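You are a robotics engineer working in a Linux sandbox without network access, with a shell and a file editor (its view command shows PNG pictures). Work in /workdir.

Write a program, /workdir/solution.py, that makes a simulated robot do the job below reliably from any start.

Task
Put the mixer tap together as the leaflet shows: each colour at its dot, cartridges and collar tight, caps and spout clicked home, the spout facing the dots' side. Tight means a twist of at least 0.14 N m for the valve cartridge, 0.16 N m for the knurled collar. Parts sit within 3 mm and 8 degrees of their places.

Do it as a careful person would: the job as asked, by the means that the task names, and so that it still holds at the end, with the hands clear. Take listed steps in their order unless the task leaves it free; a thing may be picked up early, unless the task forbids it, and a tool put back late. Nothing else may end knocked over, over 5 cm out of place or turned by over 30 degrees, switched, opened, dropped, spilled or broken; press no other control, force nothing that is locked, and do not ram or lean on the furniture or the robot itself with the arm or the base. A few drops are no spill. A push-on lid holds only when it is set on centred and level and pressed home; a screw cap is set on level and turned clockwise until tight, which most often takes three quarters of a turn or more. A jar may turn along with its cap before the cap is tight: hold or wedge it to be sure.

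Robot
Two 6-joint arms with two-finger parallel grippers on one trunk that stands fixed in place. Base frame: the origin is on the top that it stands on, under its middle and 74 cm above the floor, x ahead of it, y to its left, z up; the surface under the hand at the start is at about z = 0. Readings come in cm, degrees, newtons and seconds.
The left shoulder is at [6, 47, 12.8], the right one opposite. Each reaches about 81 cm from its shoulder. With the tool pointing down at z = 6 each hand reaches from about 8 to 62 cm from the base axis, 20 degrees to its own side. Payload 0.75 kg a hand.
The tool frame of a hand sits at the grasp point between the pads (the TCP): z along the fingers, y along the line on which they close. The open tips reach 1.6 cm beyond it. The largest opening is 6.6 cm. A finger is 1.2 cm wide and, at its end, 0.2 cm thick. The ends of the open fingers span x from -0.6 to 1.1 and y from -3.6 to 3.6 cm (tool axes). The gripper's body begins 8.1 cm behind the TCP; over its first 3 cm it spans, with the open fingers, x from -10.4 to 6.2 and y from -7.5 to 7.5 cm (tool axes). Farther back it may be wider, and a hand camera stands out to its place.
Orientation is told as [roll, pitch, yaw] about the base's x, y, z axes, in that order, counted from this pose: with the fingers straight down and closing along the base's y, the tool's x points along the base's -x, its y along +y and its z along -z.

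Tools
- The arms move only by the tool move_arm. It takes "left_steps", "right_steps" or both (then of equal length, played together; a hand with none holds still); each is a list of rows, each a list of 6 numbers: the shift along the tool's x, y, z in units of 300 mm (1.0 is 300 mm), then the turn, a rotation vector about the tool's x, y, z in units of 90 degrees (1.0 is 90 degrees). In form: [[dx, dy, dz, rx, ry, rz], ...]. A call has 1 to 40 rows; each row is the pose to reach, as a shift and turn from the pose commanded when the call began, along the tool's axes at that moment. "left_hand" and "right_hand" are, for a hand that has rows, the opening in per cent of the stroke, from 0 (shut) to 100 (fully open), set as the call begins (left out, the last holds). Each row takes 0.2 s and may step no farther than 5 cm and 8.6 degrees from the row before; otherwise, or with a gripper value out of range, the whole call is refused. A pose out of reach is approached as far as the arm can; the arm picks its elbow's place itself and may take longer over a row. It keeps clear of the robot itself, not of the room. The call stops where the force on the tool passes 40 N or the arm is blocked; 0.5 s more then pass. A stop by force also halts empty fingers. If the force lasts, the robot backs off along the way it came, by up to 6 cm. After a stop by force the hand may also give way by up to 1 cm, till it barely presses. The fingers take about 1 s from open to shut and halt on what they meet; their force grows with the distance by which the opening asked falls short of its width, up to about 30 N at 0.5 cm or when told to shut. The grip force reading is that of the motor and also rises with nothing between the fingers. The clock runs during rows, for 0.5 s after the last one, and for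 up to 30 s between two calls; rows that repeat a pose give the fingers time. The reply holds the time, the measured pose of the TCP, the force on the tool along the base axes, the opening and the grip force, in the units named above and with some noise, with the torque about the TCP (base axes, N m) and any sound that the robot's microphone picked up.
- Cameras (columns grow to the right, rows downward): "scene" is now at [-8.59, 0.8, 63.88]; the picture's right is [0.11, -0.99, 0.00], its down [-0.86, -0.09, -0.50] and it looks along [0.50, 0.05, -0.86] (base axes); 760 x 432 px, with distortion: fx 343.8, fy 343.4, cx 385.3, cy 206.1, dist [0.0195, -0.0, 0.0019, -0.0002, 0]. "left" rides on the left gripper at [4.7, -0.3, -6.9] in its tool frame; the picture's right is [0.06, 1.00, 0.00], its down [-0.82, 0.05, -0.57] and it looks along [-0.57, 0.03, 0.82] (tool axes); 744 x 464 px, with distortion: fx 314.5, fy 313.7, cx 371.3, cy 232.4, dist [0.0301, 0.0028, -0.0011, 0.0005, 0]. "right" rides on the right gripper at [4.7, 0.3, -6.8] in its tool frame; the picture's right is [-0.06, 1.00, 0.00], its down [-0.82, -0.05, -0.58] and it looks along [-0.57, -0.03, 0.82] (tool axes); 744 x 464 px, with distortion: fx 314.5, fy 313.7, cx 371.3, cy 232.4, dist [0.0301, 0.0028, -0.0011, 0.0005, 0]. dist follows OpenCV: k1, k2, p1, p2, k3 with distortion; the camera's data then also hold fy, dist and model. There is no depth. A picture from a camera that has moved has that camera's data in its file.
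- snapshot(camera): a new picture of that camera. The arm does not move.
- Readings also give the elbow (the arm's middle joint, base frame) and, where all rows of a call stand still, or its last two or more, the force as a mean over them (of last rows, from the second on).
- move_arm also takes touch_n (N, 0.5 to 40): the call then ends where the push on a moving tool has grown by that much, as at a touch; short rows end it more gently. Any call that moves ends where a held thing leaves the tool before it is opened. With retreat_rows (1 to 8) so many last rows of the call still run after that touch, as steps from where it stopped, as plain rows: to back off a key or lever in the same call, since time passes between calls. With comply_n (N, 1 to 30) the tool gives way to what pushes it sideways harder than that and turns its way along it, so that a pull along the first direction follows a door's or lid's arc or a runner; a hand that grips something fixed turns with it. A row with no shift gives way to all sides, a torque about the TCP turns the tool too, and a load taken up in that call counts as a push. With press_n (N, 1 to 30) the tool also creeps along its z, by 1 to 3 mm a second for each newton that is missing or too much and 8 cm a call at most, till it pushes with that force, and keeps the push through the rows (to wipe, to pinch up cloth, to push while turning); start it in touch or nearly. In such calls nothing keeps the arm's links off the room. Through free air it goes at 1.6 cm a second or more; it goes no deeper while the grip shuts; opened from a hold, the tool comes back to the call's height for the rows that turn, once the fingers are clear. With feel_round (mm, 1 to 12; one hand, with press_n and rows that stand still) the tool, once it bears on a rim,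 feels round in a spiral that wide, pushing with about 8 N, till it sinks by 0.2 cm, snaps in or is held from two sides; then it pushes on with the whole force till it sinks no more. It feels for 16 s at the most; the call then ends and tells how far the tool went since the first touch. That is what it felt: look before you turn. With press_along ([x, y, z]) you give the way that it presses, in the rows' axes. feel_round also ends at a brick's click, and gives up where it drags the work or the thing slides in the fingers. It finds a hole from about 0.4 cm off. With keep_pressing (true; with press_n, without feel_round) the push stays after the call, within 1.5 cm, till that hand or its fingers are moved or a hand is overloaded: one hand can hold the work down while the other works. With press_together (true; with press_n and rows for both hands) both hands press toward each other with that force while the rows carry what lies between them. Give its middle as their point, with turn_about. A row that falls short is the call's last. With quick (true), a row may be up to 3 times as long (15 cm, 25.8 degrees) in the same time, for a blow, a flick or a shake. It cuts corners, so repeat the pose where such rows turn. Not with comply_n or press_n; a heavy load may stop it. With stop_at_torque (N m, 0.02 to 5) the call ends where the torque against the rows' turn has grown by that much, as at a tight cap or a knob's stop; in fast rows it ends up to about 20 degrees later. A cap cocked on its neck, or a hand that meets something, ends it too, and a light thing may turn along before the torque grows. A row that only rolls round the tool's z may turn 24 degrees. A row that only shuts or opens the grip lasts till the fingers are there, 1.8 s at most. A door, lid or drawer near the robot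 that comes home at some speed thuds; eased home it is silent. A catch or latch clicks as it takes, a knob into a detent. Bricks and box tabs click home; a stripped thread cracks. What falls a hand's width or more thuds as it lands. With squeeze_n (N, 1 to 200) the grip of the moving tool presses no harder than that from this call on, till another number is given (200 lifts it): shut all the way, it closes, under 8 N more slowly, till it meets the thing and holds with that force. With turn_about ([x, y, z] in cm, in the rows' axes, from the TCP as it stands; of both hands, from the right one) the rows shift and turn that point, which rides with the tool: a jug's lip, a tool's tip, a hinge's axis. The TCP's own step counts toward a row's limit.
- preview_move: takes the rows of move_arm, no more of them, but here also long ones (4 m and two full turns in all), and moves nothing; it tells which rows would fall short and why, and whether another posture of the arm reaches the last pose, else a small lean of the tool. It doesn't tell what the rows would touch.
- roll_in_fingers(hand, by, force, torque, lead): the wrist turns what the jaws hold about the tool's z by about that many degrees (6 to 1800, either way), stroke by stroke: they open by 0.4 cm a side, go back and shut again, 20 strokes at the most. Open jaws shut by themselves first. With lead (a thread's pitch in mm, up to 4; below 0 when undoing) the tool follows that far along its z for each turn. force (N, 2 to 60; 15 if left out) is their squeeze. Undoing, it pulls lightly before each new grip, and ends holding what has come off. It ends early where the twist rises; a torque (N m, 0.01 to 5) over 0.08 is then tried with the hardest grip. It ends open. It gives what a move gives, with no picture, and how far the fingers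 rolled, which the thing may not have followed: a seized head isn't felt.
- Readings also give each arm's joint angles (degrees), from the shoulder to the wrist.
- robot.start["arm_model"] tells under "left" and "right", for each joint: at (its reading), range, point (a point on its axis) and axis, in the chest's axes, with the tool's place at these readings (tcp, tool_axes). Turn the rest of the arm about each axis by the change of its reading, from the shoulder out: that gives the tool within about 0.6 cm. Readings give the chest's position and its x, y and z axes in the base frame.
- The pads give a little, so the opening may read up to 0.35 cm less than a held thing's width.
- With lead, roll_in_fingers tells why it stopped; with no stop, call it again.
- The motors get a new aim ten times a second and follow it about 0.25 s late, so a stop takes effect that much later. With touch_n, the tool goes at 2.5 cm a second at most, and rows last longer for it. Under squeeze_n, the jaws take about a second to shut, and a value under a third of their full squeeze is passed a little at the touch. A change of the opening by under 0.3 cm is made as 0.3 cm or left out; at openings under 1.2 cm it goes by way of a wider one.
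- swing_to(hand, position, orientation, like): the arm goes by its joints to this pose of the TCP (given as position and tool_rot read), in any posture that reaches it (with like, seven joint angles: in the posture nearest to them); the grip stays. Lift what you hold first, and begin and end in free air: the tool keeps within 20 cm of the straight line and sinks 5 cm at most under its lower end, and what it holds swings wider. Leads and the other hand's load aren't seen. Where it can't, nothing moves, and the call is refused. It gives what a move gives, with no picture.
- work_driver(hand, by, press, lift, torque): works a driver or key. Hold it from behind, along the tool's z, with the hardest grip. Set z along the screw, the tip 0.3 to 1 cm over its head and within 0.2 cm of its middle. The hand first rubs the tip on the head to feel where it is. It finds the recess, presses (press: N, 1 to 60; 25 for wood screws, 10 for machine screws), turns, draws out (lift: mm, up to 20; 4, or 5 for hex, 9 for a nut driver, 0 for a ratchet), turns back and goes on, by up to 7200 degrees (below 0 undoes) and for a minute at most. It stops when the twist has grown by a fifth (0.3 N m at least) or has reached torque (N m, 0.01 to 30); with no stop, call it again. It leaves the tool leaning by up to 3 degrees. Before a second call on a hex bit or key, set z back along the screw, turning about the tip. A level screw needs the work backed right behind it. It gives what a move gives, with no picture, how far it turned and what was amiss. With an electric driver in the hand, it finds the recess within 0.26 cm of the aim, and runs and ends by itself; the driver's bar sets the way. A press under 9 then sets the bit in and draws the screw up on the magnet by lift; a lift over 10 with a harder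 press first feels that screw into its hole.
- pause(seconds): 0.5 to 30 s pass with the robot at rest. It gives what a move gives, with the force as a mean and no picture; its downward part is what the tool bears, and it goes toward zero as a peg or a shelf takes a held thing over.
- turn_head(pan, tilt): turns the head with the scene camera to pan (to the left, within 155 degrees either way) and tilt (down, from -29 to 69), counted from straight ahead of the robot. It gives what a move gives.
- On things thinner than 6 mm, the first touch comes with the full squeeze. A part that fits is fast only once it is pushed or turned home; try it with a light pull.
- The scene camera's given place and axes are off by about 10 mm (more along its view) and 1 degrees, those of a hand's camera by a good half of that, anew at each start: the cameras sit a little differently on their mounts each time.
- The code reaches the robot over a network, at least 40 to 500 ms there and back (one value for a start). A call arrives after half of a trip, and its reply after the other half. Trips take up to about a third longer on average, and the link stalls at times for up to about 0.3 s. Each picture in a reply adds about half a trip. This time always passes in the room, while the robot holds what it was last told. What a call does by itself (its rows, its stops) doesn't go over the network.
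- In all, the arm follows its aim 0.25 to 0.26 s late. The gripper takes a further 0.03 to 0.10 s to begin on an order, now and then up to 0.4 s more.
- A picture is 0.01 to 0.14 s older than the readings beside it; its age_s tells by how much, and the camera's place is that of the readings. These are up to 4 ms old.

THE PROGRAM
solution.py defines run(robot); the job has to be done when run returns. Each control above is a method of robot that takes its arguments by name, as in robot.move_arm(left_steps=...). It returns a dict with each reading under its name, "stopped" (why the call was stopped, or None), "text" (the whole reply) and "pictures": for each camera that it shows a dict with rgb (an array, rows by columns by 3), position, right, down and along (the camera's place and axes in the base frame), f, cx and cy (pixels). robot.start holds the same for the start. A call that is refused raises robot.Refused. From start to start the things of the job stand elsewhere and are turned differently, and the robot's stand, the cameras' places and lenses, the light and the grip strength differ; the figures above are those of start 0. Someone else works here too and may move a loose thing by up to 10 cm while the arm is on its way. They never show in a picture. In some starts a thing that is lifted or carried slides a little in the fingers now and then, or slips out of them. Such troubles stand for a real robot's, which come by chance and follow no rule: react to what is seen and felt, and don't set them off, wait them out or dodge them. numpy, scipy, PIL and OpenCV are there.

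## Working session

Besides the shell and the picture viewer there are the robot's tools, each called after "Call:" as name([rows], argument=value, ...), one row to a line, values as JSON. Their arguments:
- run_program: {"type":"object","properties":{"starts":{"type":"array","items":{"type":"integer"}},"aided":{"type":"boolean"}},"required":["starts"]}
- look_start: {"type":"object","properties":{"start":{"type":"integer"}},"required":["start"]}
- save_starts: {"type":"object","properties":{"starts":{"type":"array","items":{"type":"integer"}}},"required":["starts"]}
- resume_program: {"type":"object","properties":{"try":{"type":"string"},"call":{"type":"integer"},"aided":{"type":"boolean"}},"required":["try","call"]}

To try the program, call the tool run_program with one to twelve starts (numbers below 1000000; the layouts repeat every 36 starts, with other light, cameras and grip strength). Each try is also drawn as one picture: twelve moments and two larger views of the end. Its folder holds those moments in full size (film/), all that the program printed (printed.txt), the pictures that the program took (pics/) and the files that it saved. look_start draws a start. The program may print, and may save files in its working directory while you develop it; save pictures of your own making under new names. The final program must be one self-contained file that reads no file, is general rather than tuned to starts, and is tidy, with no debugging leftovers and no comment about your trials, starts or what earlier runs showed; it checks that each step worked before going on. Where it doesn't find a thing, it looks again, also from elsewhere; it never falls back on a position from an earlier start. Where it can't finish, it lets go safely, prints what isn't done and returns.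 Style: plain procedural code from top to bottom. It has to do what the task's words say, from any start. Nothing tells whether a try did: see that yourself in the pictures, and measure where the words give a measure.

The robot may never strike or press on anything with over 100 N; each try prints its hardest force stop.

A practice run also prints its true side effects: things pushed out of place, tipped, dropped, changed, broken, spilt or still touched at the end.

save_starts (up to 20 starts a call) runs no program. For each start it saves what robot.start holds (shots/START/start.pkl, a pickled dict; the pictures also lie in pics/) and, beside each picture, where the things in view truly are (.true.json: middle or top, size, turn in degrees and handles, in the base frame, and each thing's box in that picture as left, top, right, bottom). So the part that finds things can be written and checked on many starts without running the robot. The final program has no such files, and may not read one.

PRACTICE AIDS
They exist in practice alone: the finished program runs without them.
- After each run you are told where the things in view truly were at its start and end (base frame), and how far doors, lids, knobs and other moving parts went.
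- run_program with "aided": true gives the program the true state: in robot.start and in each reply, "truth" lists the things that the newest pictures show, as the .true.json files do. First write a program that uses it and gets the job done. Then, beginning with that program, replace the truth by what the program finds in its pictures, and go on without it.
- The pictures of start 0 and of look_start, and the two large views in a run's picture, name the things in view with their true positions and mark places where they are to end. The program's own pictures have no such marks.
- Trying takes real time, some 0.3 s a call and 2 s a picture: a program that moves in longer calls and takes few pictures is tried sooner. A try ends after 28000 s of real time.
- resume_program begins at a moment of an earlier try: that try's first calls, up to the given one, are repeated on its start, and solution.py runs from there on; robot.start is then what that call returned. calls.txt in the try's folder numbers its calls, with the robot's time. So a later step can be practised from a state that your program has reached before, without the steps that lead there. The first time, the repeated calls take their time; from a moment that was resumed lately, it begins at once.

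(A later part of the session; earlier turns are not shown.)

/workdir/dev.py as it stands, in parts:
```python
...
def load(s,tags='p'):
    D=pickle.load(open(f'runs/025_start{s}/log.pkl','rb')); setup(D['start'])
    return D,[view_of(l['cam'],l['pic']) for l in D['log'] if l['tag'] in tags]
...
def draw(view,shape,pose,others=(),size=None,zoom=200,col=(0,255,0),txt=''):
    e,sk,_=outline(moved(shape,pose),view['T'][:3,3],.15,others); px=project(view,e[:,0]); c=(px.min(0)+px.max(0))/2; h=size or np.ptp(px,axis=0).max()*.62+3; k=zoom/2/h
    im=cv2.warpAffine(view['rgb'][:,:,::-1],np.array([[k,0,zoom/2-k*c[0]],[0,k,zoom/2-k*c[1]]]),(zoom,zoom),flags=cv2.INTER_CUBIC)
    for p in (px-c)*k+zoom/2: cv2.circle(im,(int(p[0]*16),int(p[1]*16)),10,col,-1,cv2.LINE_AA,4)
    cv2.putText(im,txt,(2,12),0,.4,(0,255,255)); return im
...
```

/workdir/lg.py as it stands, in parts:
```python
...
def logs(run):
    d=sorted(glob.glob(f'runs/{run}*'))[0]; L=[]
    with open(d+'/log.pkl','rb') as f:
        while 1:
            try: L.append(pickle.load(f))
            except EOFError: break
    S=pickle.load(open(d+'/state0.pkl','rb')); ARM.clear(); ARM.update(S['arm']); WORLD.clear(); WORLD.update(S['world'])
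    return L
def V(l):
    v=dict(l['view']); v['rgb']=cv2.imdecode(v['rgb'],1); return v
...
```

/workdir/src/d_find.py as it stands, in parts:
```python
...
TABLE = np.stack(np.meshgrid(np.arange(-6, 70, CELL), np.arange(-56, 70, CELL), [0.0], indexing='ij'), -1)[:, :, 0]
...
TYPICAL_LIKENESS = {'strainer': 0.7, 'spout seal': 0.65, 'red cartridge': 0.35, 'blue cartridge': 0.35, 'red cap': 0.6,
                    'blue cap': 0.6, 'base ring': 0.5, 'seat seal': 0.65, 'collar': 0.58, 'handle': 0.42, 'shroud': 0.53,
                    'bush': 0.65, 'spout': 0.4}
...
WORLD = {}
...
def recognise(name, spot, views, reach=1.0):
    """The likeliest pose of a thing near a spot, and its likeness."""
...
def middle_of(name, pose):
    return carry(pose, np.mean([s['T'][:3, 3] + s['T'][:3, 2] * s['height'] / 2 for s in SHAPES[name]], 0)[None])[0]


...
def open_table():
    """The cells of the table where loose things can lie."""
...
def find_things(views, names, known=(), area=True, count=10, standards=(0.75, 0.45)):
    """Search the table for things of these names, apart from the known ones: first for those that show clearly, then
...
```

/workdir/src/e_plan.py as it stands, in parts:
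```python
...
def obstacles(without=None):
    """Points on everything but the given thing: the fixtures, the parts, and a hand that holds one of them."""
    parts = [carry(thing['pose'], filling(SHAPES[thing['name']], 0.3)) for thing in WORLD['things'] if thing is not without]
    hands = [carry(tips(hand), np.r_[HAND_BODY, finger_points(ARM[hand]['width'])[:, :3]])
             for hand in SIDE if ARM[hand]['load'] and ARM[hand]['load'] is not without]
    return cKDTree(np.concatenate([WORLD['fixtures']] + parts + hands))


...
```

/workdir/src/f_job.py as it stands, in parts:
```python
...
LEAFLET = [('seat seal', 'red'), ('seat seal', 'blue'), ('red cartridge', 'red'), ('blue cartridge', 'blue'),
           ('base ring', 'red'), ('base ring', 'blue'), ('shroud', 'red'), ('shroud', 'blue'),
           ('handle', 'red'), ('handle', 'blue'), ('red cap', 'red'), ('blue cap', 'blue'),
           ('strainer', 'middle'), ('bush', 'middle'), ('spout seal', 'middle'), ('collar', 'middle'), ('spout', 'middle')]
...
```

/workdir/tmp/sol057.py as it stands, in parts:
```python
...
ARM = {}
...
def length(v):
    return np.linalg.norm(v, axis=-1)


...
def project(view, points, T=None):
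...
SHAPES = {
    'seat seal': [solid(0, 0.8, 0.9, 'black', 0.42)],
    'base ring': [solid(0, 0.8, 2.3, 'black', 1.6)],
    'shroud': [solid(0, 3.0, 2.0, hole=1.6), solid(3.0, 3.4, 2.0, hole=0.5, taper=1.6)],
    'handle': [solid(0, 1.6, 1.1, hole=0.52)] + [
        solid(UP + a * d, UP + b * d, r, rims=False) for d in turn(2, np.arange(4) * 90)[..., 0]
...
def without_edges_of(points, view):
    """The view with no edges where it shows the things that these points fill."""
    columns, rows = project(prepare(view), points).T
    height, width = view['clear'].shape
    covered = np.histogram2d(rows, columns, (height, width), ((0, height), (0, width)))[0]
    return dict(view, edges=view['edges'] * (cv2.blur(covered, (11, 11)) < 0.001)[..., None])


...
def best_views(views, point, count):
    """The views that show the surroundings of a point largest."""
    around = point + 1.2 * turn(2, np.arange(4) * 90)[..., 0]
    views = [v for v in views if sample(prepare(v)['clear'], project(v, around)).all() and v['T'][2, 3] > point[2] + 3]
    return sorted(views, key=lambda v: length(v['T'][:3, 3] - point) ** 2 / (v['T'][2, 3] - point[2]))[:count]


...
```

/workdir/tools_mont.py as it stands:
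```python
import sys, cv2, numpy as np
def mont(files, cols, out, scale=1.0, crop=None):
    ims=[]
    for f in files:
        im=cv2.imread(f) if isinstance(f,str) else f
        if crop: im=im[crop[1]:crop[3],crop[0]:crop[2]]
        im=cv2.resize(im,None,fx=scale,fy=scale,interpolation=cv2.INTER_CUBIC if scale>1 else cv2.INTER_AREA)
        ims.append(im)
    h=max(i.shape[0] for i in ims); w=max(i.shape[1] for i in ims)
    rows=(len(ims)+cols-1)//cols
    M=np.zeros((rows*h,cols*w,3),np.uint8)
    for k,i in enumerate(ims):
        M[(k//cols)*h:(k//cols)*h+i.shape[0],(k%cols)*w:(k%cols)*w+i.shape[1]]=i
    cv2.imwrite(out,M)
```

```bash
cd /workdir && sed -n 262,318p src/f_job.py; cat t56.py; cat exp/stress.py; cat lg.py; cat ed.py 2>/dev/null || cat tmp/ed.py
```

```text
            check_load(robot, hand)
            goal = place @ np.linalg.inv(load['held'])
            if settle(robot, hand, shifted(goal, (0.7 + 2.3 * (load['name'] == 'spout')) * UP), 0.12):
                lower(robot, hand, goal)
            break
    if arm['load']:
        load['pose'] = place
    let_go(robot, hand, HOVER)


def press_home(robot, hand):
    """Push straight down, step by step, till it clicks."""
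    arm, start, drift = ARM[hand], tips(hand), np.zeros(3)
    for depth in np.arange(0.5, 4.2, 0.4):
        if clicked() or arm['force'][2] > 30:
            break
        q = joints_for(hand, shifted(start, -depth * UP - drift))
        drive(robot, hand, [q + leads(hand, q)[0]] * 2)
        drift += (tips(hand) - start)[:3, 3] * [0.7, 0.7, 0]
        note('  press', '%.1f' % depth, (tips(hand) - start)[:3, 3], arm['force'], arm['torque'])  # DEBUG
    relax(robot, hand)


def work_down(robot, hand, seat):
    """Lower the load onto a boss, feeling for the way past each rim. Returns whether it got down to where it is let go."""
    load = ARM[hand]['load']
    part = PARTS[load['name']]

    def at(height, offset=0):
        return shifted(seat, height * UP + offset) @ np.linalg.inv(load['held'])
    seat = inject(seat, load)  # DEBUG
    for rim in part['rims']:
        for attempt, offset in enumerate(PECKS):
            if attempt or rim == part['rims'][0]:
                if not slide(robot, hand, at(rim + 1.2)):
                    return False
                if load['name'] != 'spout':
                    check_load(robot, hand)
                elif not sight_spigot(robot, hand, seat):
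                    return False
            release = part['release'] + max(part['tip'] - (at(0) - seat)[2, 3], 0)  # the fingertips go no lower than planned
            depth = max(rim - 0.55, release)
            if depth > rim - 0.15 or not settle(robot, hand, at(rim + 0.3, offset), 0.05):
                return False
            above = (tips(hand) - at(rim + 0.3, offset))[:3, 3]  # DEBUG
            if load['name'] not in ('spout', 'spout seal', 'seat seal'):
                wriggle(robot, hand, at(depth, offset), 0.13)
            short = lower(robot, hand, at(depth, offset))
            if not ARM[hand]['load']:
                return False
            note('  down %.2f' % depth, offset[:2], above, (tips(hand) - at(depth, offset))[:3, 3], ARM[hand]['force'], *DEBUG['shorts'])  # DEBUG
            if short < 0.2 + 0.01 * attempt:
                break
        else:
            return False
        seat = shifted(seat, (tips(hand) - at(depth))[:3, 3] * [1, 1, 0])
    if depth > release:
import glob,re,numpy as np
rows=[]
for d in sorted(glob.glob('runs/062*')):
    for st in open(d+'/notes.txt').read().split('== step')[1:]:
        L=st.splitlines(); t=[l for l in L if 'TEST DROP' in l]
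        if not t: continue
        l=t[0]; name=l.split('TEST DROP ')[1].split(' [')[0]; V=[np.array(x.replace(',',' ').split(),float) for x in re.findall(r'\[([-\d., e]+)\]',l)]
        tilts=[float(x) for x in re.findall(r'\]\), ([-\d.]+)\)',l)]
        ok='NOT DONE' not in st
        C=sorted(zip(V[1:],tilts),key=lambda c:np.hypot(*(c[0]-V[0])[:2]))
        rows.append((name.split()[-1] if 'seal' not in name else name,ok,d[9:].replace('start',''),int(L[0].split()[0]),V[0],C,st.count('found again'),st.count('FAILED'),l.split()[-1]))
f=lambda v:' '.join('%.1f'%x for x in v)
for n in sorted({r[0] for r in rows}):
    R=[r for r in rows if r[0]==n]; print(n,'%d/%d'%(sum(r[1] for r in R),len(R)))
    for r in R:
        if not r[1] or r[6]!=1 or r[7]: print('   ','ok ' if r[1] else 'BAD','%s:%d'%(r[2],r[3]),'from',f(r[4]),'->',' ; '.join(f(c)+' t%d'%t for c,t in r[5]),'f%d F%d'%(r[6],r[7]),r[8])

def work(robot, first):
    rng = np.random.default_rng(int(abs(WORLD['tap'][0, 3]) * 1e4))
    real_insert, real_follow, armed = insert, follow, {}
    def dropping(robot, hand, path):
        load = ARM[hand]['load']
        if armed.get('at') is None or not load: return real_follow(robot, hand, path)
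        fine = np.concatenate([sweep(a, b, 0.5) for a, b in zip([ARM[hand]['q']] + list(path), path)])
        d = length(tips(hand, fine)[:, :3, 3] - armed['goal'])
        if d.min() > armed['at']: return real_follow(robot, hand, path)
        real_follow(robot, hand, sweep(ARM[hand]['q'], fine[(d <= armed['at']).argmax()]))
        armed['at'] = None
        if not ARM[hand]['load']: return False
        ARM[hand]['load'] = None
        jaws(robot, hand, ARM[hand]['grip']['width'] + 0.6); robot.pause(seconds=1.5); jaws(robot, hand, 0, 5); robot.snapshot(camera='scene')
        key = load['name'].split()[-1]
        note('  TEST DROP', load['name'], (np.linalg.inv(WORLD['tap']) @ tips(hand) @ load['held'])[:3, 3], [(carry(np.linalg.inv(WORLD['tap']), np.array([t['centre']]))[0], t['tilt']) for t in DEBUG['truth'] if t['name'].split()[-1] == key], DEBUG['calls'])
        ARM[hand]['load'] = load; heed_slip(robot, hand)
        return False
    def spoil(robot, hand, boss, angle):
        if armed.pop('due', False):
            load = ARM[hand]['load']; seat = WORLD['seats'][hand, boss] @ yawed(angle)
            armed['goal'] = (shifted(seat, (PARTS[load['name']]['rims'][0] + ENTRY) * UP) @ np.linalg.inv(load['held']))[:3, 3]
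            armed['at'] = rng.uniform(0.6, 7) if rng.random() < 0.5 else rng.uniform(5, length(tips(hand)[:3, 3] - armed['goal']))
        done = real_insert(robot, hand, boss, angle); armed['at'] = None
        return done
    globals().update(insert=spoil, follow=dropping)
    for step, (name, boss) in enumerate(LEAFLET[:-1]):
        armed['due'] = 'cartridge' not in name or rng.random() < 0.4
        if not install(robot, name, boss):
            note('  NOT DONE', name, boss); print('Not done', name, boss)
            for thing in WORLD['things']:
                if thing['name'] == name and (thing.get('lost') or thing.get('sought')): thing['fitted'] = True
        checkpoint(robot, step + 1)
from dev import *
def logs(run):
    d=sorted(glob.glob(f'runs/{run}*'))[0]; L=[]
    with open(d+'/log.pkl','rb') as f:
        while 1:
            try: L.append(pickle.load(f))
            except EOFError: break
    S=pickle.load(open(d+'/state0.pkl','rb')); ARM.clear(); ARM.update(S['arm']); WORLD.clear(); WORLD.update(S['world'])
    return L
def V(l):
    v=dict(l['view']); v['rgb']=cv2.imdecode(v['rgb'],1); return v
def tile(l,zoom=240,size=None,outl=True):
    v=V(l); n=l.get('name') or l['boss']+' boss'; sh=SHAPES[n]; pose=l['pose'] if 'pose' in l else WORLD['seats'][v['hand'],l['boss']]
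    if n=='spout': sh=sh+SHAPES['spigot']; im=v['rgb'][:,:,::-1].copy(); e=outline(moved(sh,pose),v['T'][:3,3],.15)[0]; [cv2.circle(im,(int(p[0]),int(p[1])),1,(0,255,0),-1) for p in project(v,e[:,0]).clip(-1e3,1e3)]; return cv2.resize(im[:,140:604],(zoom,zoom),interpolation=cv2.INTER_AREA)[::-1,::-1].copy()
    im=draw(v,sh,pose,size=size,zoom=zoom)[::-1,::-1].copy(); cv2.putText(im,'%s %d'%(l['tag'],l['calls']),(2,12),0,.4,(0,255,255)); return im
if __name__=='__main__':
    L=logs(sys.argv[1]); ims=[tile(l,size=None if l['tag']=='seat' else 75 if 'ring' not in l['name'] and 'handle' not in l['name'] and 'collar' not in l['name'] else 110) for l in L if eval(sys.argv[2],dict(n=l.get('name',''),t=l['tag'],c=l['calls']))]
    mont(ims[:int(sys.argv[3]) if len(sys.argv)>3 else 24],6,'tmp/m.png',1)
import sys
def sub(f,a,b):
    s=open('src/'+f).read()
    assert s.count(a)==1,(f,a[:60],s.count(a))
    open('src/'+f,'w').write(s.replace(a,b))
def func(f,name,new):
    import re
    s=open('src/'+f).read(); m=re.search(r'^def %s\(.*?(?=^\n\n\S|\Z)'%name,s,re.S|re.M); assert m,name
    open('src/'+f,'w').write(s[:m.start()]+new.strip('\n')+'\n'+s[m.end():])
```

```bash
cd /workdir && python3 t56.py | cut -c1-220
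```

```text
bush 4/9
    BAD 12:13 from -0.3 -3.8 13.0 -> -76.5 49.5 -73.3 t180 f0 F0 1823
    BAD 13:13 from -9.5 -13.8 12.8 -> -8.0 -14.8 1.3 t90 f0 F0 1881
    BAD 14:13 from 0.1 -0.3 10.8 -> -0.4 0.2 7.5 t107 f0 F0 1881
    BAD 16:13 from -5.8 0.1 11.4 -> -15.3 0.6 1.3 t90 f0 F0 2826
    BAD 9:13 from -5.2 0.8 11.8 ->  f0 F0 2415
cap 9/20
    ok  11:11 from -6.2 -3.4 15.4 -> -17.9 -4.6 0.6 t180 f2 F1 1426
    BAD 12:11 from 3.0 -6.8 12.7 -> 15.2 -4.6 0.6 t180 ; 0.2 7.3 10.9 t0 f2 F1 1376
    BAD 13:10 from -0.1 7.7 13.7 -> -19.1 6.2 0.6 t0 ; -18.1 42.8 0.9 t90 f0 F1 1520
    BAD 14:10 from 3.6 6.5 12.7 -> 17.6 6.6 0.9 t90 ; -20.7 14.2 0.6 t0 f0 F0 1255
    BAD 14:11 from 4.0 -4.3 12.5 -> 3.5 -4.1 3.0 t0 ; 17.6 6.6 0.9 t90 f0 F0 1415
    BAD 16:10 from -12.8 -6.0 15.1 -> -6.2 2.9 0.9 t90 ; -23.8 15.1 0.6 t0 f1 F1 2249
    BAD 16:11 from -6.7 -9.6 12.3 -> -9.8 -7.4 0.6 t180 ; -6.2 2.9 0.9 t90 f1 F11 2406
    BAD 17:10 from 0.2 5.5 12.8 -> 9.7 6.1 0.6 t0 ; -10.8 11.0 0.6 t0 f0 F1 1202
    BAD 6:10 from -3.5 3.6 15.0 ->  f1 F0 1728
    BAD 8:10 from -2.2 6.4 12.5 -> -12.5 19.7 0.6 t0 ; -18.7 20.3 0.9 t90 f3 F3 1332
    BAD 9:10 from -11.8 3.5 6.0 -> -13.6 3.7 0.9 t90 ; -14.4 12.7 0.6 t0 f3 F4 1756
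    BAD 9:11 from -5.5 -5.2 14.8 ->  f0 F0 2216
cartridge 5/8
    ok  12:3 from 2.2 -7.5 10.6 -> 13.4 -13.3 1.4 t90 ; 0.2 7.3 8.1 t0 f1 F1 484
    ok  14:2 from 6.0 6.4 10.8 -> 6.0 11.7 1.4 t90 ; -0.9 28.8 1.4 t90 f2 F0 414
    BAD 16:2 from -0.2 7.9 7.9 -> -0.0 8.1 8.6 t0 ; 14.1 30.9 1.4 t90 f0 F0 365
    BAD 16:3 from 4.9 -9.5 10.6 -> 5.1 -9.6 2.3 t54 ; -0.0 8.1 8.6 t0 f1 F0 561
    BAD 9:2 from 0.2 9.4 8.0 -> 1.3 15.9 1.4 t90 ; 18.4 27.9 1.4 t90 f0 F1 364
    ok  9:3 from -1.6 -8.2 8.1 -> -4.8 -18.0 1.4 t90 ; 1.3 15.9 1.4 t90 f1 F1 541
collar 8/10
    ok  10:15 from 0.3 -0.2 10.2 -> 12.2 -12.0 0.9 t0 f1 F1 1882
    ok  12:15 from 0.0 -0.0 9.8 -> 0.1 -0.2 7.6 t0 f0 F0 2044
    ok  16:15 from 0.0 -0.1 9.9 -> 0.1 0.6 7.6 t0 f0 F0 3092
    BAD 17:15 from 2.4 3.8 14.9 -> 9.9 3.6 0.9 t180 f3 F1 1751
    BAD 6:15 from 0.9 1.4 14.9 -> 14.1 10.5 0.9 t180 f2 F12 4502
    ok  9:15 from -0.1 0.3 14.6 ->  f0 F0 2603
handle 20/20
    ok  11:9 from 1.5 -10.1 14.6 -> 2.2 -24.2 0.8 t180 ; 0.0 7.5 9.4 t180 f1 F1 1204
    ok  13:8 from -0.3 14.1 14.3 -> 0.3 14.0 1.7 t37 ; -12.6 -28.0 0.8 t0 f1 F7 1226
    ok  14:9 from -3.1 -15.8 14.4 -> -8.8 -19.8 0.8 t0 ; -0.5 7.7 8.9 t180 f1 F1 1161
    ok  16:8 from -2.9 15.8 9.6 -> -3.2 16.2 1.4 t21 ; -8.2 -12.6 0.8 t0 f2 F0 993
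    ok  16:9 from -3.6 -9.3 10.7 -> -1.6 -17.5 0.8 t180 ; -0.0 8.1 9.8 t0 f2 F0 2085
    ok  9:9 from -3.5 -8.8 12.6 -> -8.4 -17.4 0.8 t0 ; -0.1 7.8 9.4 t0 f1 F1 1633
ring 20/20
    ok  10:4 from -4.6 9.1 13.0 -> -16.7 3.6 0.4 t180 ; -12.2 -8.7 0.4 t0 f2 F1 669
    ok  11:5 from 0.1 -7.5 14.2 -> 0.2 -7.5 4.8 t0 ; 0.1 7.5 4.8 t0 f0 F0 827
    ok  12:4 from 1.7 8.5 14.8 -> 15.7 15.6 0.4 t180 ; -8.3 -18.5 0.4 t0 f0 F1 755
    ok  16:5 from -2.4 -7.6 11.3 -> -20.7 -8.8 0.4 t0 ; 16.8 8.7 0.4 t0 f0 F0 784
    ok  17:5 from 0.1 -7.5 13.1 -> -0.5 -8.0 4.8 t0 ; -0.3 7.0 4.8 t180 f0 F0 826
    ok  6:5 from -0.1 -7.2 17.4 ->  f0 F0 784
    ok  8:4 from 0.6 6.8 17.2 -> 0.1 7.3 4.8 t0 ; -15.8 -38.1 0.4 t0 f0 F0 739
seat seal 14/20
    BAD 13:0 from -2.5 10.5 9.2 -> -25.1 3.3 0.4 t0 ; -20.0 -17.1 0.4 t0 ; -35.8 8.6 -73.6 t0 f0 F0 105
    BAD 14:1 from 2.3 -4.9 9.0 -> 4.7 -4.1 0.8 t136 ; -0.5 7.8 4.8 t0 ; 3.6 23.0 0.4 t0 f0 F0 220
    BAD 16:0 from 0.9 13.9 9.4 -> 2.5 33.6 0.9 t90 ; -15.7 -7.1 0.4 t0 ; 12.5 38.7 0.4 t0 f0 F0 128
    ok  17:0 from -1.4 10.8 9.0 -> -3.7 14.8 0.4 t0 ; 26.9 19.9 0.4 t0 ; 1.7 -34.7 0.4 t0 f2 F1 113
    BAD 6:0 from -4.0 5.4 8.6 -> -4.5 5.8 2.8 t0 ; -14.8 23.5 0.4 t0 ; -23.7 -10.9 0.4 t0 f0 F0 109
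    BAD 6:1 from -6.1 -22.0 8.3 -> -6.3 -21.5 0.4 t0 ; -4.5 5.8 2.8 t0 ; -14.8 23.5 0.4 t0 f0 F0 260
    BAD 9:0 from 2.1 13.9 8.2 -> -5.0 17.2 0.9 t90 ; -10.3 14.6 0.4 t0 ; -9.6 -21.4 0.4 t0 f0 F0 107
shroud 16/20
    ok  11:6 from 5.5 8.7 13.5 -> 15.8 8.2 1.7 t0 ; -17.2 -13.5 1.7 t0 f2 F0 876
    BAD 11:7 from -11.2 -10.6 13.5 -> -29.4 -7.7 1.9 t91 ; 0.0 7.5 6.9 t0 f0 F0 988
    BAD 13:6 from 3.1 12.3 13.5 -> 11.5 -38.0 1.7 t0 ; -80.2 40.6 -72.0 t91 f9 F13 806
    ok  13:7 from -0.1 -7.4 16.4 -> -17.6 -2.9 2.0 t91 f0 F0 1198
    ok  14:6 from 1.2 6.6 13.0 -> 3.9 -22.5 2.0 t91 ; -11.9 -26.6 1.7 t0 f0 F0 982
    BAD 14:7 from -3.6 -12.6 13.3 -> 3.9 -22.5 2.0 t91 ; -28.0 -29.4 1.7 t0 f1 F1 1009
    ok  16:6 from -0.9 7.2 11.7 -> -0.5 8.4 9.9 t26 ; -13.8 -0.4 1.7 t0 f0 F0 834
    ok  6:6 from 0.9 8.2 13.0 ->  f0 F0 812
    BAD 6:7 from 5.9 -8.7 12.9 ->  f1 F2 863
    ok  9:6 from -3.2 12.6 12.6 ->  f2 F11 972
spout seal 7/10
    BAD 10:14 from 9.0 23.3 14.7 -> 9.3 23.5 1.6 t0 f0 F0 1756
    ok  11:14 from 0.0 0.1 12.5 -> 0.0 0.1 7.1 t8 f0 F0 1957
    ok  13:14 from 0.1 -0.1 9.8 -> 0.4 -0.3 6.3 t43 f1 F1 2096
    BAD 16:14 from 13.2 24.9 12.0 -> 16.1 12.0 1.2 t90 ; 2.5 33.6 0.9 t90 f0 F0 2962
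    BAD 17:14 from 8.4 15.8 17.1 -> 39.1 34.3 1.2 t90 f0 F0 1626
    ok  9:14 from -0.9 1.1 11.9 ->  f0 F0 2548
strainer 8/10
    ok  10:12 from 0.1 -0.3 11.6 -> 0.5 0.2 4.8 t0 f0 F0 1585
    BAD 14:12 from 3.9 14.3 16.1 -> 4.6 17.7 0.4 t180 f2 F2 1569
    BAD 16:12 from 3.1 2.1 11.6 -> 6.1 3.7 0.4 t0 f0 F0 2665
    ok  17:12 from 12.8 3.9 11.3 -> 11.7 2.0 0.4 t180 f2 F1 1450
    ok  6:12 from -0.9 1.6 11.9 ->  f0 F0 4221
    ok  9:12 from -0.2 0.2 14.0 ->  f0 F0 2351
```

```bash
cd /workdir && cat dev.py | head -60; cat build.sh final.sh; ls src; cat src/z_debug.py 2>/dev/null | head -120; ls runs/062_start9 | head -40
```

```text
import pickle,sys,time,glob
for f in sorted(glob.glob('/workdir/src/[a-y]_*.py')): exec(compile(open(f).read(),f,'exec'))
from tools_mont import mont
np.set_printoptions(precision=2,suppress=True,linewidth=220)
DEBUG={}
def setup(start):
    for h in SIDE:
        T=read_tool(h,start); M=np.linalg.inv(T)@stated_pose(start['pictures'][h])
        ARM[h]={'base':np.eye(4),'offset':np.zeros(6),'tips':frame(p=[.38,0,1.6]),'stated mount':M,'mount':M,'width':6.6}
def load(s,tags='p'):
    D=pickle.load(open(f'runs/025_start{s}/log.pkl','rb')); setup(D['start'])
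    return D,[view_of(l['cam'],l['pic']) for l in D['log'] if l['tag'] in tags]
NAMES=['seat seal','base ring','shroud','handle']*2+['strainer','bush','spout seal','red cartridge','red cap','blue cartridge','blue cap','collar']
def true_pose(n,t):
    c=np.array(t['centre'])
    if 'cart' in n and t['tilt']>45: return frame(turn(2,t['yaw'])@turn(1,90),np.r_[c[:2],1.35]-2.9*turn(2,t['yaw'])[:,0])
    return frame(turn(2,t['yaw']),[c[0],c[1],0])
def draw(view,shape,pose,others=(),size=None,zoom=200,col=(0,255,0),txt=''):
    e,sk,_=outline(moved(shape,pose),view['T'][:3,3],.15,others); px=project(view,e[:,0]); c=(px.min(0)+px.max(0))/2; h=size or np.ptp(px,axis=0).max()*.62+3; k=zoom/2/h
    im=cv2.warpAffine(view['rgb'][:,:,::-1],np.array([[k,0,zoom/2-k*c[0]],[0,k,zoom/2-k*c[1]]]),(zoom,zoom),flags=cv2.INTER_CUBIC)
    for p in (px-c)*k+zoom/2: cv2.circle(im,(int(p[0]*16),int(p[1]*16)),10,col,-1,cv2.LINE_AA,4)
    cv2.putText(im,txt,(2,12),0,.4,(0,255,255)); return im
def seeing(views,p,n=6):
    V=[v for v in views if sample(prepare(v)['clear'],project(v,p+np.array([[1.5,0,0],[-1.5,0,0],[0,1.5,0],[0,-1.5,0]]))).all()]
    return sorted(V,key=lambda v:length(v['T'][:3,3]-p)**2/(v['T'][2,3]-p[2]))[:n]
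XY=[[1,0,0,0,0,0],[0,1,0,0,0,0]]
def note(*a): print(*a)
def load31(s):
    D=pickle.load(open(f'runs/031_start{s}/survey.pkl','rb')); ARM.clear(); ARM.update(D['arm'])
    for v in D['views']: v['rgb']=cv2.imdecode(v['rgb'],1); v['hand']=v['camera']
    return D['views'],D['truth']
S31=[1,2,3,4,5,6,7,8,9,15]
def pack(V): return [dict({k:x for k,x in v.items() if k not in('edges','colours','clear')},rgb=cv2.imencode('.png',v['rgb'])[1]) for v in V]
def unpack(V): return [dict(v,rgb=cv2.imdecode(v['rgb'],1)) for v in V]
def loadk(s,tag='k'):
    D=pickle.load(open(f'tmp/{tag}{s}.pkl','rb')); ARM.clear(); ARM.update(D['arm']); D['views']=unpack(D['views']); return D

def armstate(): return {h:{k:x for k,x in ARM[h].items() if k!='finger misfit'} for h in ARM}
def refingers(V):
    for h in SIDE:
        keep=dict(ARM[h]); sight_fingers(h,[v for v in V if v['hand']==h and v['width']>6.4][:13]); keep['finger misfit']=ARM[h]['finger misfit']; ARM[h]=keep
import json,os
def picture(f):
    j=json.load(open(f+'.json')); j['rgb']=cv2.imread(f+'.png')[:,:,::-1]; return j
def load_survey(run):
    d=sorted(glob.glob(f'runs/{run}*'))[0]; S=pickle.load(open(d+'/state0.pkl','rb')); ARM.clear(); WORLD.clear()
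    for h in SIDE:
        M=S['arm'][h]['stated mount']; ARM[h]={'base':np.eye(4),'offset':np.zeros(6),'tips':frame(p=[.38,0,1.6]),'stated mount':M,'mount':M,'width':6.6,'load':None}
    fs=sorted((f[:-4] for f in os.listdir(d+'/pics') if f.endswith('png') and not f.startswith('000')),key=lambda f:int(f.split('_')[0]))[:26]
    class R:
        def snapshot(s,camera): return {'pictures':{camera:picture(d+'/pics/'+s.f)}}
    r=R(); V=[]
    for f in fs: r.f=f; V.append(look(r,f.split('_')[1]))
    return V
cd /workdir; cat src/[a-y]_*.py exp/dbg.py $1 > solution.py; python3 -m py_compile solution.py
cd /workdir; cat src/[a-y]_*.py | grep -v "# DEBUG$" > solution.py; python3 -m py_compile solution.py; grep -n "DEBUG\|note(\|log(\|spy(\|inject" solution.py | grep -v "np.log"; wc solution.py
a_base.py
b_calib.py
c_shapes.py
d_find.py
e_move.py
e_plan.py
f_job.py
calls.txt
film
film.png
log.pkl
moves.pkl
notes.txt
pics
printed.txt
solution.py
state0.pkl
state1.pkl
state10.pkl
state11.pkl
state12.pkl
state13.pkl
state14.pkl
state15.pkl
state16.pkl
state2.pkl
state3.pkl
state4.pkl
state5.pkl
state6.pkl
state7.pkl
state8.pkl
state9.pkl
```

```bash
cd /workdir && cat exp/dbg.py; cat exp/res.py; sed -n 1,60p src/b_calib.py
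```

```text
import pickle, time, os  # DEBUG
np.set_printoptions(precision=2, suppress=True, linewidth=220)
DEBUG = {'calls': 0, 'truth': [], 'shots': 0}
def note(*a):
    with open('notes.txt', 'a') as f: print(*a, file=f)
def log(tag, view, **more):
    with open('log.pkl', 'ab') as f:
        pickle.dump(dict(tag=tag, view=dict({k: x for k, x in view.items() if k not in ('edges', 'colours', 'clear')}, rgb=cv2.imencode('.jpg', view['rgb'], [1, 97, cv2.IMWRITE_JPEG_SAMPLING_FACTOR, cv2.IMWRITE_JPEG_SAMPLING_FACTOR_444])[1]),
                         tips=tips(view['hand'], view['q']), truth=DEBUG['truth'], calls=DEBUG['calls'], **more), f)
def describe(T):
    return 'head %.0f pitch %.0f' % (np.degrees(np.arctan2(-T[0, 1], T[1, 1])), np.degrees(np.arctan2(T[2, 0], -T[2, 2])))
def truth_of(robot, hand, thing, fresh=True):
    if not DEBUG['aided']: return ''
    if fresh and DEBUG.get('fresh'): look(robot, hand)
    elif fresh: return ''
    key = thing['name'].split()[-1]; c = tips(hand)[:2, 3]
    T = [t for t in DEBUG['truth'] if t['name'].split()[-1] == key and ('seat' in t['name']) == ('seat' in thing['name'])]
    if not T: return 'unseen'
    t = min(T, key=lambda t: length(np.array(t['centre'][:2]) - c))
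    return '%s tilt %s yaw %s' % (t['centre'], t['tilt'], t['yaw'])
def spy(robot, hand, tag, thing=None):
    load = thing or ARM[hand]['load']
    if not DEBUG['aided'] or not load or load['name'] != 'spout': return
    robot.snapshot(camera='scene'); P = load['pose'] if thing else tips(hand) @ load['held']
    note('   spy', tag, 'mid', carry(P, np.array([[4.1, 0, 7.85]]))[0], 'foot %.2f yaw %.0f' % (P[2, 3], heading_of(P) + 90), 'true', [(t['centre'], t['yaw'], t['tilt'], t['foot_top_z']) for t in DEBUG['truth'] if t['name'] == 'tap spout'][:1], ARM[hand]['force'], ARM[hand]['width'])
def checkpoint(robot, step):
    with open('state%d.pkl' % step, 'wb') as f:
        pickle.dump(dict(arm={h: {k: x for k, x in ARM[h].items() if k != 'finger misfit'} for h in ARM}, world=WORLD, calls=DEBUG['calls']), f)
    pickle.dump(DEBUG.get('moves'), open('moves.pkl', 'wb'))
    note('== step', step, 'calls', DEBUG['calls'], 'cpu %.0f' % time.process_time())
class Spy:
    def __init__(s, robot): s.r, s.start, s.Refused = robot, robot.start, robot.Refused
    def __getattr__(s, n):
        def call(**k):
            r = getattr(s.r, n)(**k); DEBUG['calls'] += 1
            if n == 'snapshot': DEBUG['truth'] = r.get('truth', [])
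            h = [l for l in r['text'].splitlines() if l.startswith('heard')]
            if h: note('  ', h, 'call', DEBUG['calls'])
            return r
        return call
plain_run = run
def run(robot):
    DEBUG['aided'] = 'truth' in robot.start
    plain_run(Spy(robot))
INJECT = 0
def inject(seat, load):
    rng = np.random.default_rng()
    if load['name'].split()[-1] in ('shroud', 'handle', 'cap') and rng.random() < INJECT:
        d = 0.25 * turn(2, rng.random() * 360)[:, 0]; note('  INJECT', d); return shifted(seat, d)
    return seat

import glob
def run(robot):
    DEBUG['aided'] = 'truth' in robot.start
    now = robot.start['time_s']
    for d in sorted(glob.glob('/workdir/runs/0[3-9]*') + glob.glob('/workdir/runs/1*'))[::-1]:
        if not os.path.exists(d + '/calls.txt') or not os.path.exists(d + '/notes.txt'): continue
        T = {int(l.split()[0]): float(l.split()[1]) for l in open(d + '/calls.txt') if l[0].isdigit()}
        hit = [int(l.split()[2]) for l in open(d + '/notes.txt') if l.startswith('== step') and l.split()[2] != '99' and not (l.split()[2] == '0' and open(d + '/notes.txt').read(7) == 'resumed') and abs(T.get(int(l.split()[4]), -9) - now) < 0.7]
        if hit: break
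    else: print('no state for', now); return
    S = pickle.load(open(d + '/state%d.pkl' % hit[0], 'rb')); ARM.update(S['arm']); WORLD.update(S['world']); DEBUG['calls'] = S['calls']
    robot = Spy(robot); note('resumed', d, hit)
    for thing in WORLD['things']: thing.pop('tried', None)
    checkpoint(robot, 0)
    for step, (name, boss) in list(enumerate(LEAFLET))[hit[0]:]:
        if not install(robot, name, boss):
            print('Not done', name, boss); checkpoint(robot, 99); break
        checkpoint(robot, step + 1)
    withdraw(robot)


# ---------------------------------------------------------------- cameras

FOCAL = 314
FINGER_EDGES = np.array([[[0.87, 0.155, 1.67], [1.52, 1.62, -1.6]],
                         [[0.87, -0.01, 1.67], [-0.12, -0.015, 1.66]],
                         [[-0.12, -0.015, 1.66], [-1.32, 0.32, -1.6]]])


def stated_pose(picture):
    U, _, V = np.linalg.svd(np.array([picture['right'], picture['down'], picture['along']]).T)
    return frame(U @ V, picture['position'])


def look(robot, hand):
    """A picture by a hand's camera, together with its lens and the place that it was taken from."""
    arm, picture = ARM[hand], robot.snapshot(camera=hand)['pictures'][hand]
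    arm['q'] = inverse(hand, stated_pose(picture) @ np.linalg.inv(arm['stated mount']))
    return {'hand': hand, 'q': arm['q'], 'width': arm['width'], 'T': flange(hand, arm['q']) @ arm['mount'],
            'rgb': np.ascontiguousarray(picture['rgb']), 'focal': np.array([picture['f'], picture.get('fy', picture['f'])]),
            'centre': np.array([picture['cx'], picture['cy']]), 'dist': np.array(picture.get('dist', [0] * 5), float)}


def project(view, points, T=None):
    T = view['T'] if T is None else T
    P = (points - T[:3, 3]) @ T[:3, :3]
    u = np.clip(P[..., :2] / np.maximum(P[..., 2:], 0.1), -3, 3)
    k1, k2, p1, p2 = view['dist'][:4]
    r = (u ** 2).sum(-1, keepdims=True)
    u = u * (1 + k1 * r + k2 * r * r + 2 * (u * [p2, p1]).sum(-1, keepdims=True)) + r * [p2, p1]
    return u * view['focal'] + view['centre']


def undistort(view, pixels):
    K = np.c_[np.r_[np.diag(view['focal']), [[0, 0]]], np.r_[view['centre'], 1]]
    return cv2.undistortPoints(np.array(pixels, float).reshape(-1, 1, 2), K, view['dist']).reshape(-1, 2)


def sample(image, pixels):
    flat = pixels.reshape(-1, 2)
    grid = np.zeros((len(flat) // 256 + 1, 256, 2), np.float32)
    grid.reshape(-1, 2)[:len(flat)] = flat
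    values = cv2.remap(image, grid, None, cv2.INTER_NEAREST if image.dtype == np.uint8 else cv2.INTER_LINEAR)
    return values.reshape((-1,) + image.shape[2:])[:len(flat)].reshape(pixels.shape[:-1] + image.shape[2:])


def finger_edges(width, shares):
    """Points on the edges of both fingers that a hand camera sees in outline: finger, edge, point, xyz."""
    points = FINGER_EDGES[:, None, 0] + np.array(shares)[:, None] * (FINGER_EDGES[:, None, 1] - FINGER_EDGES[:, None, 0])
    return np.array([(points + [0, width / 2, 0]) * [1, side, 1] for side in (-1, 1)])


def clear_pixels(view, margin=4):
    """1 where the picture shows something other than the camera's own fingers."""
    mask = np.ones(view['rgb'].shape[:2], np.uint8)
    for outer, _, inner in project(view, finger_edges(view['width'], [0, 1]), ARM[view['hand']]['mount']):
        beyond = [edge[0] + 1500 * (edge[1] - edge[0]) / length(edge[1] - edge[0]) for edge in (inner, outer)]
        cv2.fillPoly(mask, [np.array([outer[0], inner[0]] + beyond, np.int32)], 0)
    return cv2.erode(mask, np.ones((2 * margin + 1, 2 * margin + 1), np.uint8))
```

```bash
cd /workdir && cat > t57.py <<'EOF'
from lg import *
import re
def cases(runs='062'):
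    for d in sorted(glob.glob(f'runs/{runs}*')):
        L=logs(d[5:]); txt=open(d+'/notes.txt').read()
        marks=[(int(l.split()[2]),int(l.split()[4])) for l in txt.splitlines() if l.startswith('== step')]
        for (s,c0),(s1,c1) in zip(marks,marks[1:]):
            S=[l for l in L if l['tag']=='search' and c0<l['calls']<=c1]
            if not S: continue
            # first search only
            first=[S[0]]
            for l in S[1:]:
                if np.allclose(l['pose'],S[0]['pose']) and len(first)<20: first.append(l)
                else: break
            yield d,s,first
if __name__=='__main__':
    out=[]
    for d,s,first in cases():
        St=pickle.load(open(d+'/state%d.pkl'%s,'rb')); name=first[0]['name']; key=name.split()[-1]
        T={}
        for l in first:
            for t in l['truth']:
                if t['name'].split()[-1]==key and ('seat' in t['name'])==('seat' in name): T[tuple(np.round(t['centre'],0))]=t
        out.append(dict(d=d,s=s,views=first,state=St,name=name,truth=list(T.values())))
        print(d[9:],s,name,len(first),first[0]['pose'][:3,3],[(t['name'],t['centre'],t['tilt']) for t in T.values()][:0])
    pickle.dump(out,open('tmp/search_cases.pkl','wb'))
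EOF
python3 t57.py | wc -l; python3 - <<'EOF'
import pickle
C=pickle.load(open('/workdir/tmp/search_cases.pkl','rb'))
print(C[0]['truth'])
print([ (c['d'][14:],c['s'],len(c['views'])) for c in C])
EOF
```

```text
137
[{'name': 'seat seal', 'centre': [42.1, 5.3, 0.4], 'size': [1.8, 1.8, 0.8], 'yaw': -108.0, 'tilt': 0, 'foot_top_z': [0.0, 0.8]}, {'name': 'seat seal', 'centre': [17.1, -11.9, 0.4], 'size': [1.8, 1.8, 0.8], 'yaw': -167.0, 'tilt': 0, 'foot_top_z': [0.0, 0.8]}]
[('10', 0, 6), ('10', 1, 6), ('10', 4, 6), ('10', 5, 6), ('10', 6, 6), ('10', 7, 14), ('10', 8, 6), ('10', 9, 6), ('10', 10, 14), ('10', 11, 14), ('10', 12, 6), ('10', 13, 6), ('10', 14, 20), ('10', 15, 14), ('11', 0, 6), ('11', 1, 6), ('11', 3, 6), ('11', 4, 6), ('11', 6, 6), ('11', 7, 20), ('11', 8, 6), ('11', 9, 6), ('11', 10, 6), ('11', 11, 6), ('11', 12, 6), ('11', 13, 6), ('11', 15, 6), ('12', 0, 6), ('12', 1, 6), ('12', 3, 6), ('12', 4, 6), ('12', 5, 6), ('12', 6, 6), ('12', 7, 6), ('12', 8, 6), ('12', 9, 6), ('12', 10, 14), ('12', 11, 14), ('12', 12, 14), ('12', 13, 20), ('12', 14, 6), ('13', 0, 20), ('13', 1, 6), ('13', 4, 6), ('13', 5, 6), ('13', 6, 20), ('13', 8, 14), ('13', 9, 6), ('13', 10, 20), ('13', 11, 6), ('13', 12, 6), ('13', 13, 20), ('13', 14, 14), ('13', 15, 6), ('14', 0, 6), ('14', 1, 20), ('14', 2, 6), ('14', 4, 6), ('14', 5, 6), ('14', 7, 6), ('14', 8, 6), ('14', 9, 6), ('14', 10, 20), ('14', 11, 20), ('14', 12, 6), ('14', 13, 20), ('14', 14, 6), ('14', 15, 6), ('16', 0, 20), ('16', 1, 6), ('16', 2, 20), ('16', 3, 6), ('16', 4, 6), ('16', 5, 6), ('16', 7, 14), ('16', 8, 6), ('16', 9, 6), ('16', 10, 6), ('16', 11, 6), ('16', 12, 20), ('16', 13, 20), ('16', 14, 20), ('17', 0, 6), ('17', 1, 6), ('17', 2, 6), ('17', 4, 14), ('17', 6, 6), ('17', 7, 6), ('17', 8, 6), ('17', 9, 6), ('17',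 10, 20), ('17', 11, 6), ('17', 12, 6), ('17', 13, 6), ('17', 14, 20), ('17', 15, 14), ('6', 0, 20), ('6', 1, 20), ('6', 4, 6), ('6', 6, 6), ('6', 7, 14), ('6', 8, 14), ('6', 9, 6), ('6', 10, 6), ('6', 11, 6), ('6', 12, 6), ('6', 13, 20), ('6', 14, 6), ('6', 15, 14), ('8', 0, 6), ('8', 1, 6), ('8', 3, 6), ('8', 5, 6), ('8', 6, 6), ('8', 7, 6), ('8', 8, 6), ('8', 9, 6), ('8', 10, 14), ('8', 11, 6), ('8', 12, 20), ('8', 13, 14), ('8', 14, 14), ('8', 15, 6), ('9', 0, 20), ('9', 1, 6), ('9', 2, 20), ('9', 3, 6), ('9', 4, 6), ('9', 5, 6), ('9', 6, 20), ('9', 7, 20), ('9', 8, 6), ('9', 9, 6), ('9', 10, 6), ('9', 11, 20), ('9', 13, 20), ('9', 14, 6)]
```

```bash
cd /workdir && cat > t58.py <<'EOF'
from lg import *
C=pickle.load(open('tmp/search_cases.pkl','rb'))
def prep(c):
    ARM.clear(); ARM.update(c['state']['arm']); WORLD.clear(); WORLD.update(c['state']['world'])
    name=c['name']; boss=LEAFLET[c['s']][1]
    loose=[t for t in WORLD['things'] if t['name']==name and not t.get('fitted')]
    thing=max(loose,key=lambda thing:(np.linalg.inv(WORLD['tap'])@thing['pose'])[1,3]*WORLD['bosses'][boss])
    others=[t for t in WORLD['things'] if t is not thing]
    # the true one: farthest from the known of the same kind
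    key=name.split()[-1]; kin=[t for t in others if t['name'].split()[-1]==key and ('seat' in t['name'])==('seat' in name)]
    tr=[t for t in c['truth'] if all(length((middle_of(k['name'],k['pose'])-t['centre'])[:2])>2 for k in kin) and (t['name']==name or 'cap' not in name)]
    return thing,others,(tr[-1] if tr else None)
if __name__=='__main__':
    ims=[]
    for key in sys.argv[1:]:
        r,s=key.split(':'); c=[c for c in C if c['d'][14:]==r and c['s']==int(s)][0]
        thing,others,t=prep(c); name=c['name']
        raw=[V(l) for l in c['views']]; masked=[without_edges_of(obstacles(thing).data,v) for v in raw]
        if not t: print(key,'no truth',c['truth']); continue
        p=np.array(t['centre'])*[1,1,0]; cell=length(TABLE-p).argmin()
        print(key,name,t['centre'],t['tilt'],'spot',c['views'][0]['pose'][:3,3],'open',open_table().ravel()[cell],'nviews',len(raw),len(best_views(raw,p,20)))
        for tag,W in (('raw',raw),('masked',masked)):
            if not best_views(W,p,4): continue
            pose,sc=recognise(name,p,W,1.8); print('   ',tag,'%.2f'%(sc/TYPICAL_LIKENESS[name]),middle_of(name,pose),end='')
            f=find_things(W,[name],others,True,standards=[.75,.42]); print('  found',[(middle_of(name,x['pose']),round(x['score'],2)) for x in f])
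        for v in best_views(raw,p,4): ims.append(draw(v,SHAPES[name],pose,size=60,zoom=200,txt=key))
        ims+=[ims[-1]*0]*(-len(ims)%4)
    mont(ims,8,'tmp/m.png',1)
EOF
python3 t58.py 9:2 17:10 16:12 6:1 12:4 11:7 13:0 13:10 14:12
```

```text
9:2 red cartridge [36.2, 18.5, 1.4] 90 spot [34.77 10.16  5.71] open True nviews 20 14
    raw 1.05 [37.17 17.84  1.35]  found []
    masked 0.53 [37.15 17.85  1.35]  found []
17:10 no truth [{'name': 'index cap', 'centre': [39.5, 14.7, 0.6], 'size': [1.8, 1.8, 1.2], 'yaw': 108.0, 'tilt': 0, 'foot_top_z': [0.0, 1.2]}, {'name': 'index cap', 'centre': [18.9, 19.4, 0.6], 'size': [1.8, 1.8, 1.2], 'yaw': 41.0, 'tilt': 0, 'foot_top_z': [0.0, 1.2]}]
16:12 strainer [40.6, 6.0, 0.4] 0 spot [37.5   4.46  0.  ] open True nviews 20 16
    raw 0.44 [40.62  5.26  0.4 ]  found [(array([40.62,  5.26,  0.4 ]), np.float64(0.44))]
    masked 0.33 [40.58  5.26  0.4 ]  found []
6:1 seat seal [28.5, -19.0, 0.4] 0 spot [ 28.73 -19.48   0.  ] open True nviews 20 10
    raw 1.10 [ 28.78 -19.52   0.4 ]  found []
    masked 0.92 [ 28.78 -19.52   0.4 ]  found []
12:4 base ring [44.9, 14.0, 0.4] 180 spot [29.36  5.81  4.38] open True nviews 6 3
    raw 1.07 [44.66 14.32  0.4 ]  found [(array([44.66, 14.32,  0.4 ]), np.float64(1.07))]
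    masked 0.92 [44.66 14.32  0.4 ]  found [(array([44.66, 14.32,  0.4 ]), np.float64(0.92))]
11:7 shroud [5.0, -4.6, 1.9] 91 spot [23.27 -7.54  0.  ] open True nviews 20 7
    raw 0.78 [ 5.21 -5.1   1.95]  found [(array([ 5.21, -5.1 ,  1.95]), np.float64(0.78))]
    masked 0.27 [ 5.22 -5.11  1.95]  found []
13:0 no truth [{'name': 'seat seal', 'centre': [14.0, -18.9, 0.4], 'size': [1.8, 1.8, 0.8], 'yaw': 41.0, 'tilt': 0, 'foot_top_z': [0.0, 0.8]}]
13:10 no truth [{'name': 'index cap', 'centre': [15.7, 41.0, 0.9], 'size': [1.8, 1.8, 1.2], 'yaw': 134.0, 'tilt': 90, 'foot_top_z': [-0.4, 2.1]}, {'name': 'index cap', 'centre': [14.8, 4.4, 0.6], 'size': [1.8, 1.8, 1.2], 'yaw': 178.0, 'tilt': 0, 'foot_top_z': [0.0, 1.2]}]
14:12 strainer [29.6, 15.5, 0.4] 180 spot [28.84 12.11  0.  ] open True nviews 6 6
    raw 1.12 [30.08 15.28  0.4 ]  found [(array([30.08, 15.28,  0.4 ]), np.float64(1.12))]
    masked 1.12 [30.08 15.28  0.4 ]  found [(array([30.12, 15.28,  0.4 ]), np.float64(1.18))]
```

View /workdir/tmp/m.png

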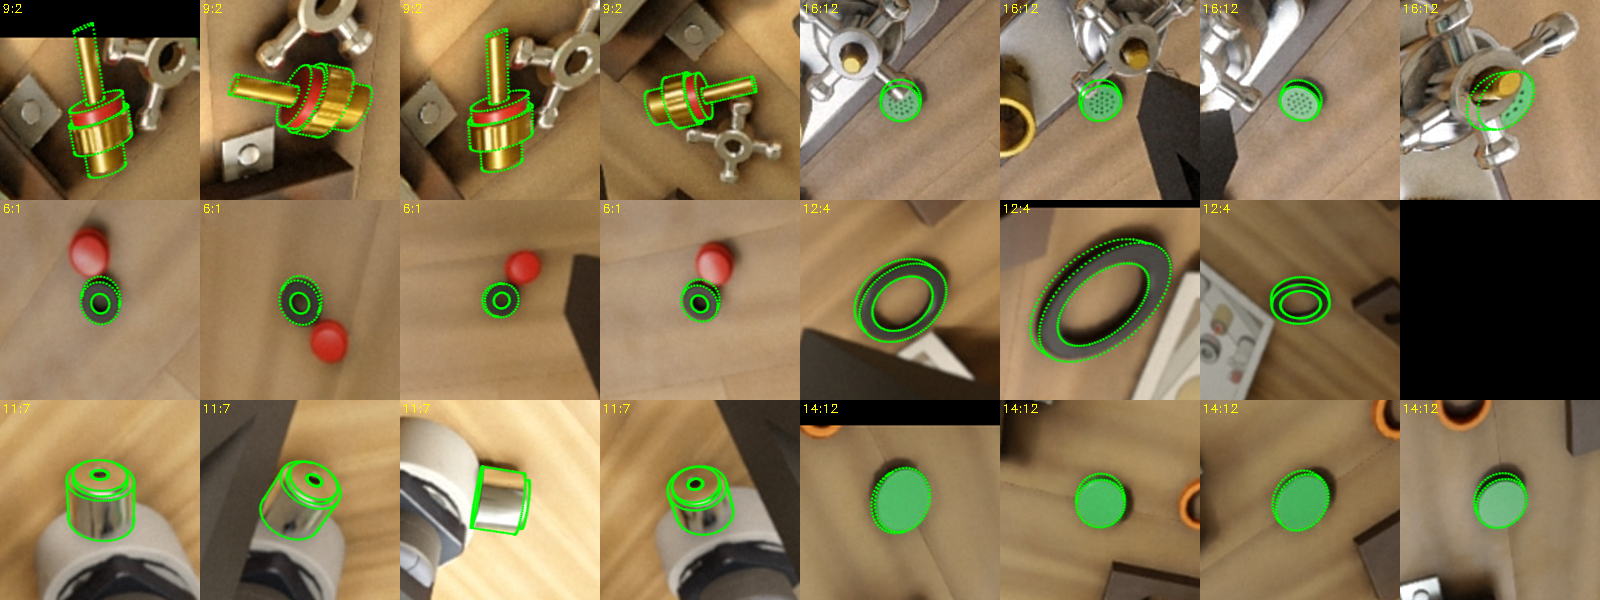

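```bash
cd /workdir && sed -i "s/ and (t\['name'\]==name or 'cap' not in name)//" t58.py && cat > t59.py <<'EOF'
from t58 import *
ims=[]
for c in C:
    thing,others,t=prep(c); name=c['name']
    if not t: continue
    odd=(t['tilt']>10 and name.split()[-1] in('cap','collar')) or (10<t['tilt']<170 and name.split()[-1] not in ('cartridge','shroud')) or t['foot_top_z'][0]>0.5
    if not odd or t['centre'][2]<0: continue
    raw=[V(l) for l in c['views']]; p=np.array(t['centre'])
    for v in best_views(raw,p,2):
        px=project(v,p[None])[0]; h=max(28,2.9*314/length(v['T'][:3,3]-p)*(1.3 if name in('collar','handle') else .8)); k=66/h
        im=cv2.warpAffine(v['rgb'][:,:,::-1],np.array([[k,0,66-k*px[0]],[0,k,66-k*px[1]]]),(132,132),flags=cv2.INTER_CUBIC); cv2.putText(im,'%s:%d t%d z%.1f'%(c['d'][14:],c['s'],t['tilt'],p[2]),(2,12),0,.38,(0,255,255)); ims.append(im)
mont(ims,12,'tmp/m.png',1)
EOF
python3 t59.py
```

```text
(no output)
```

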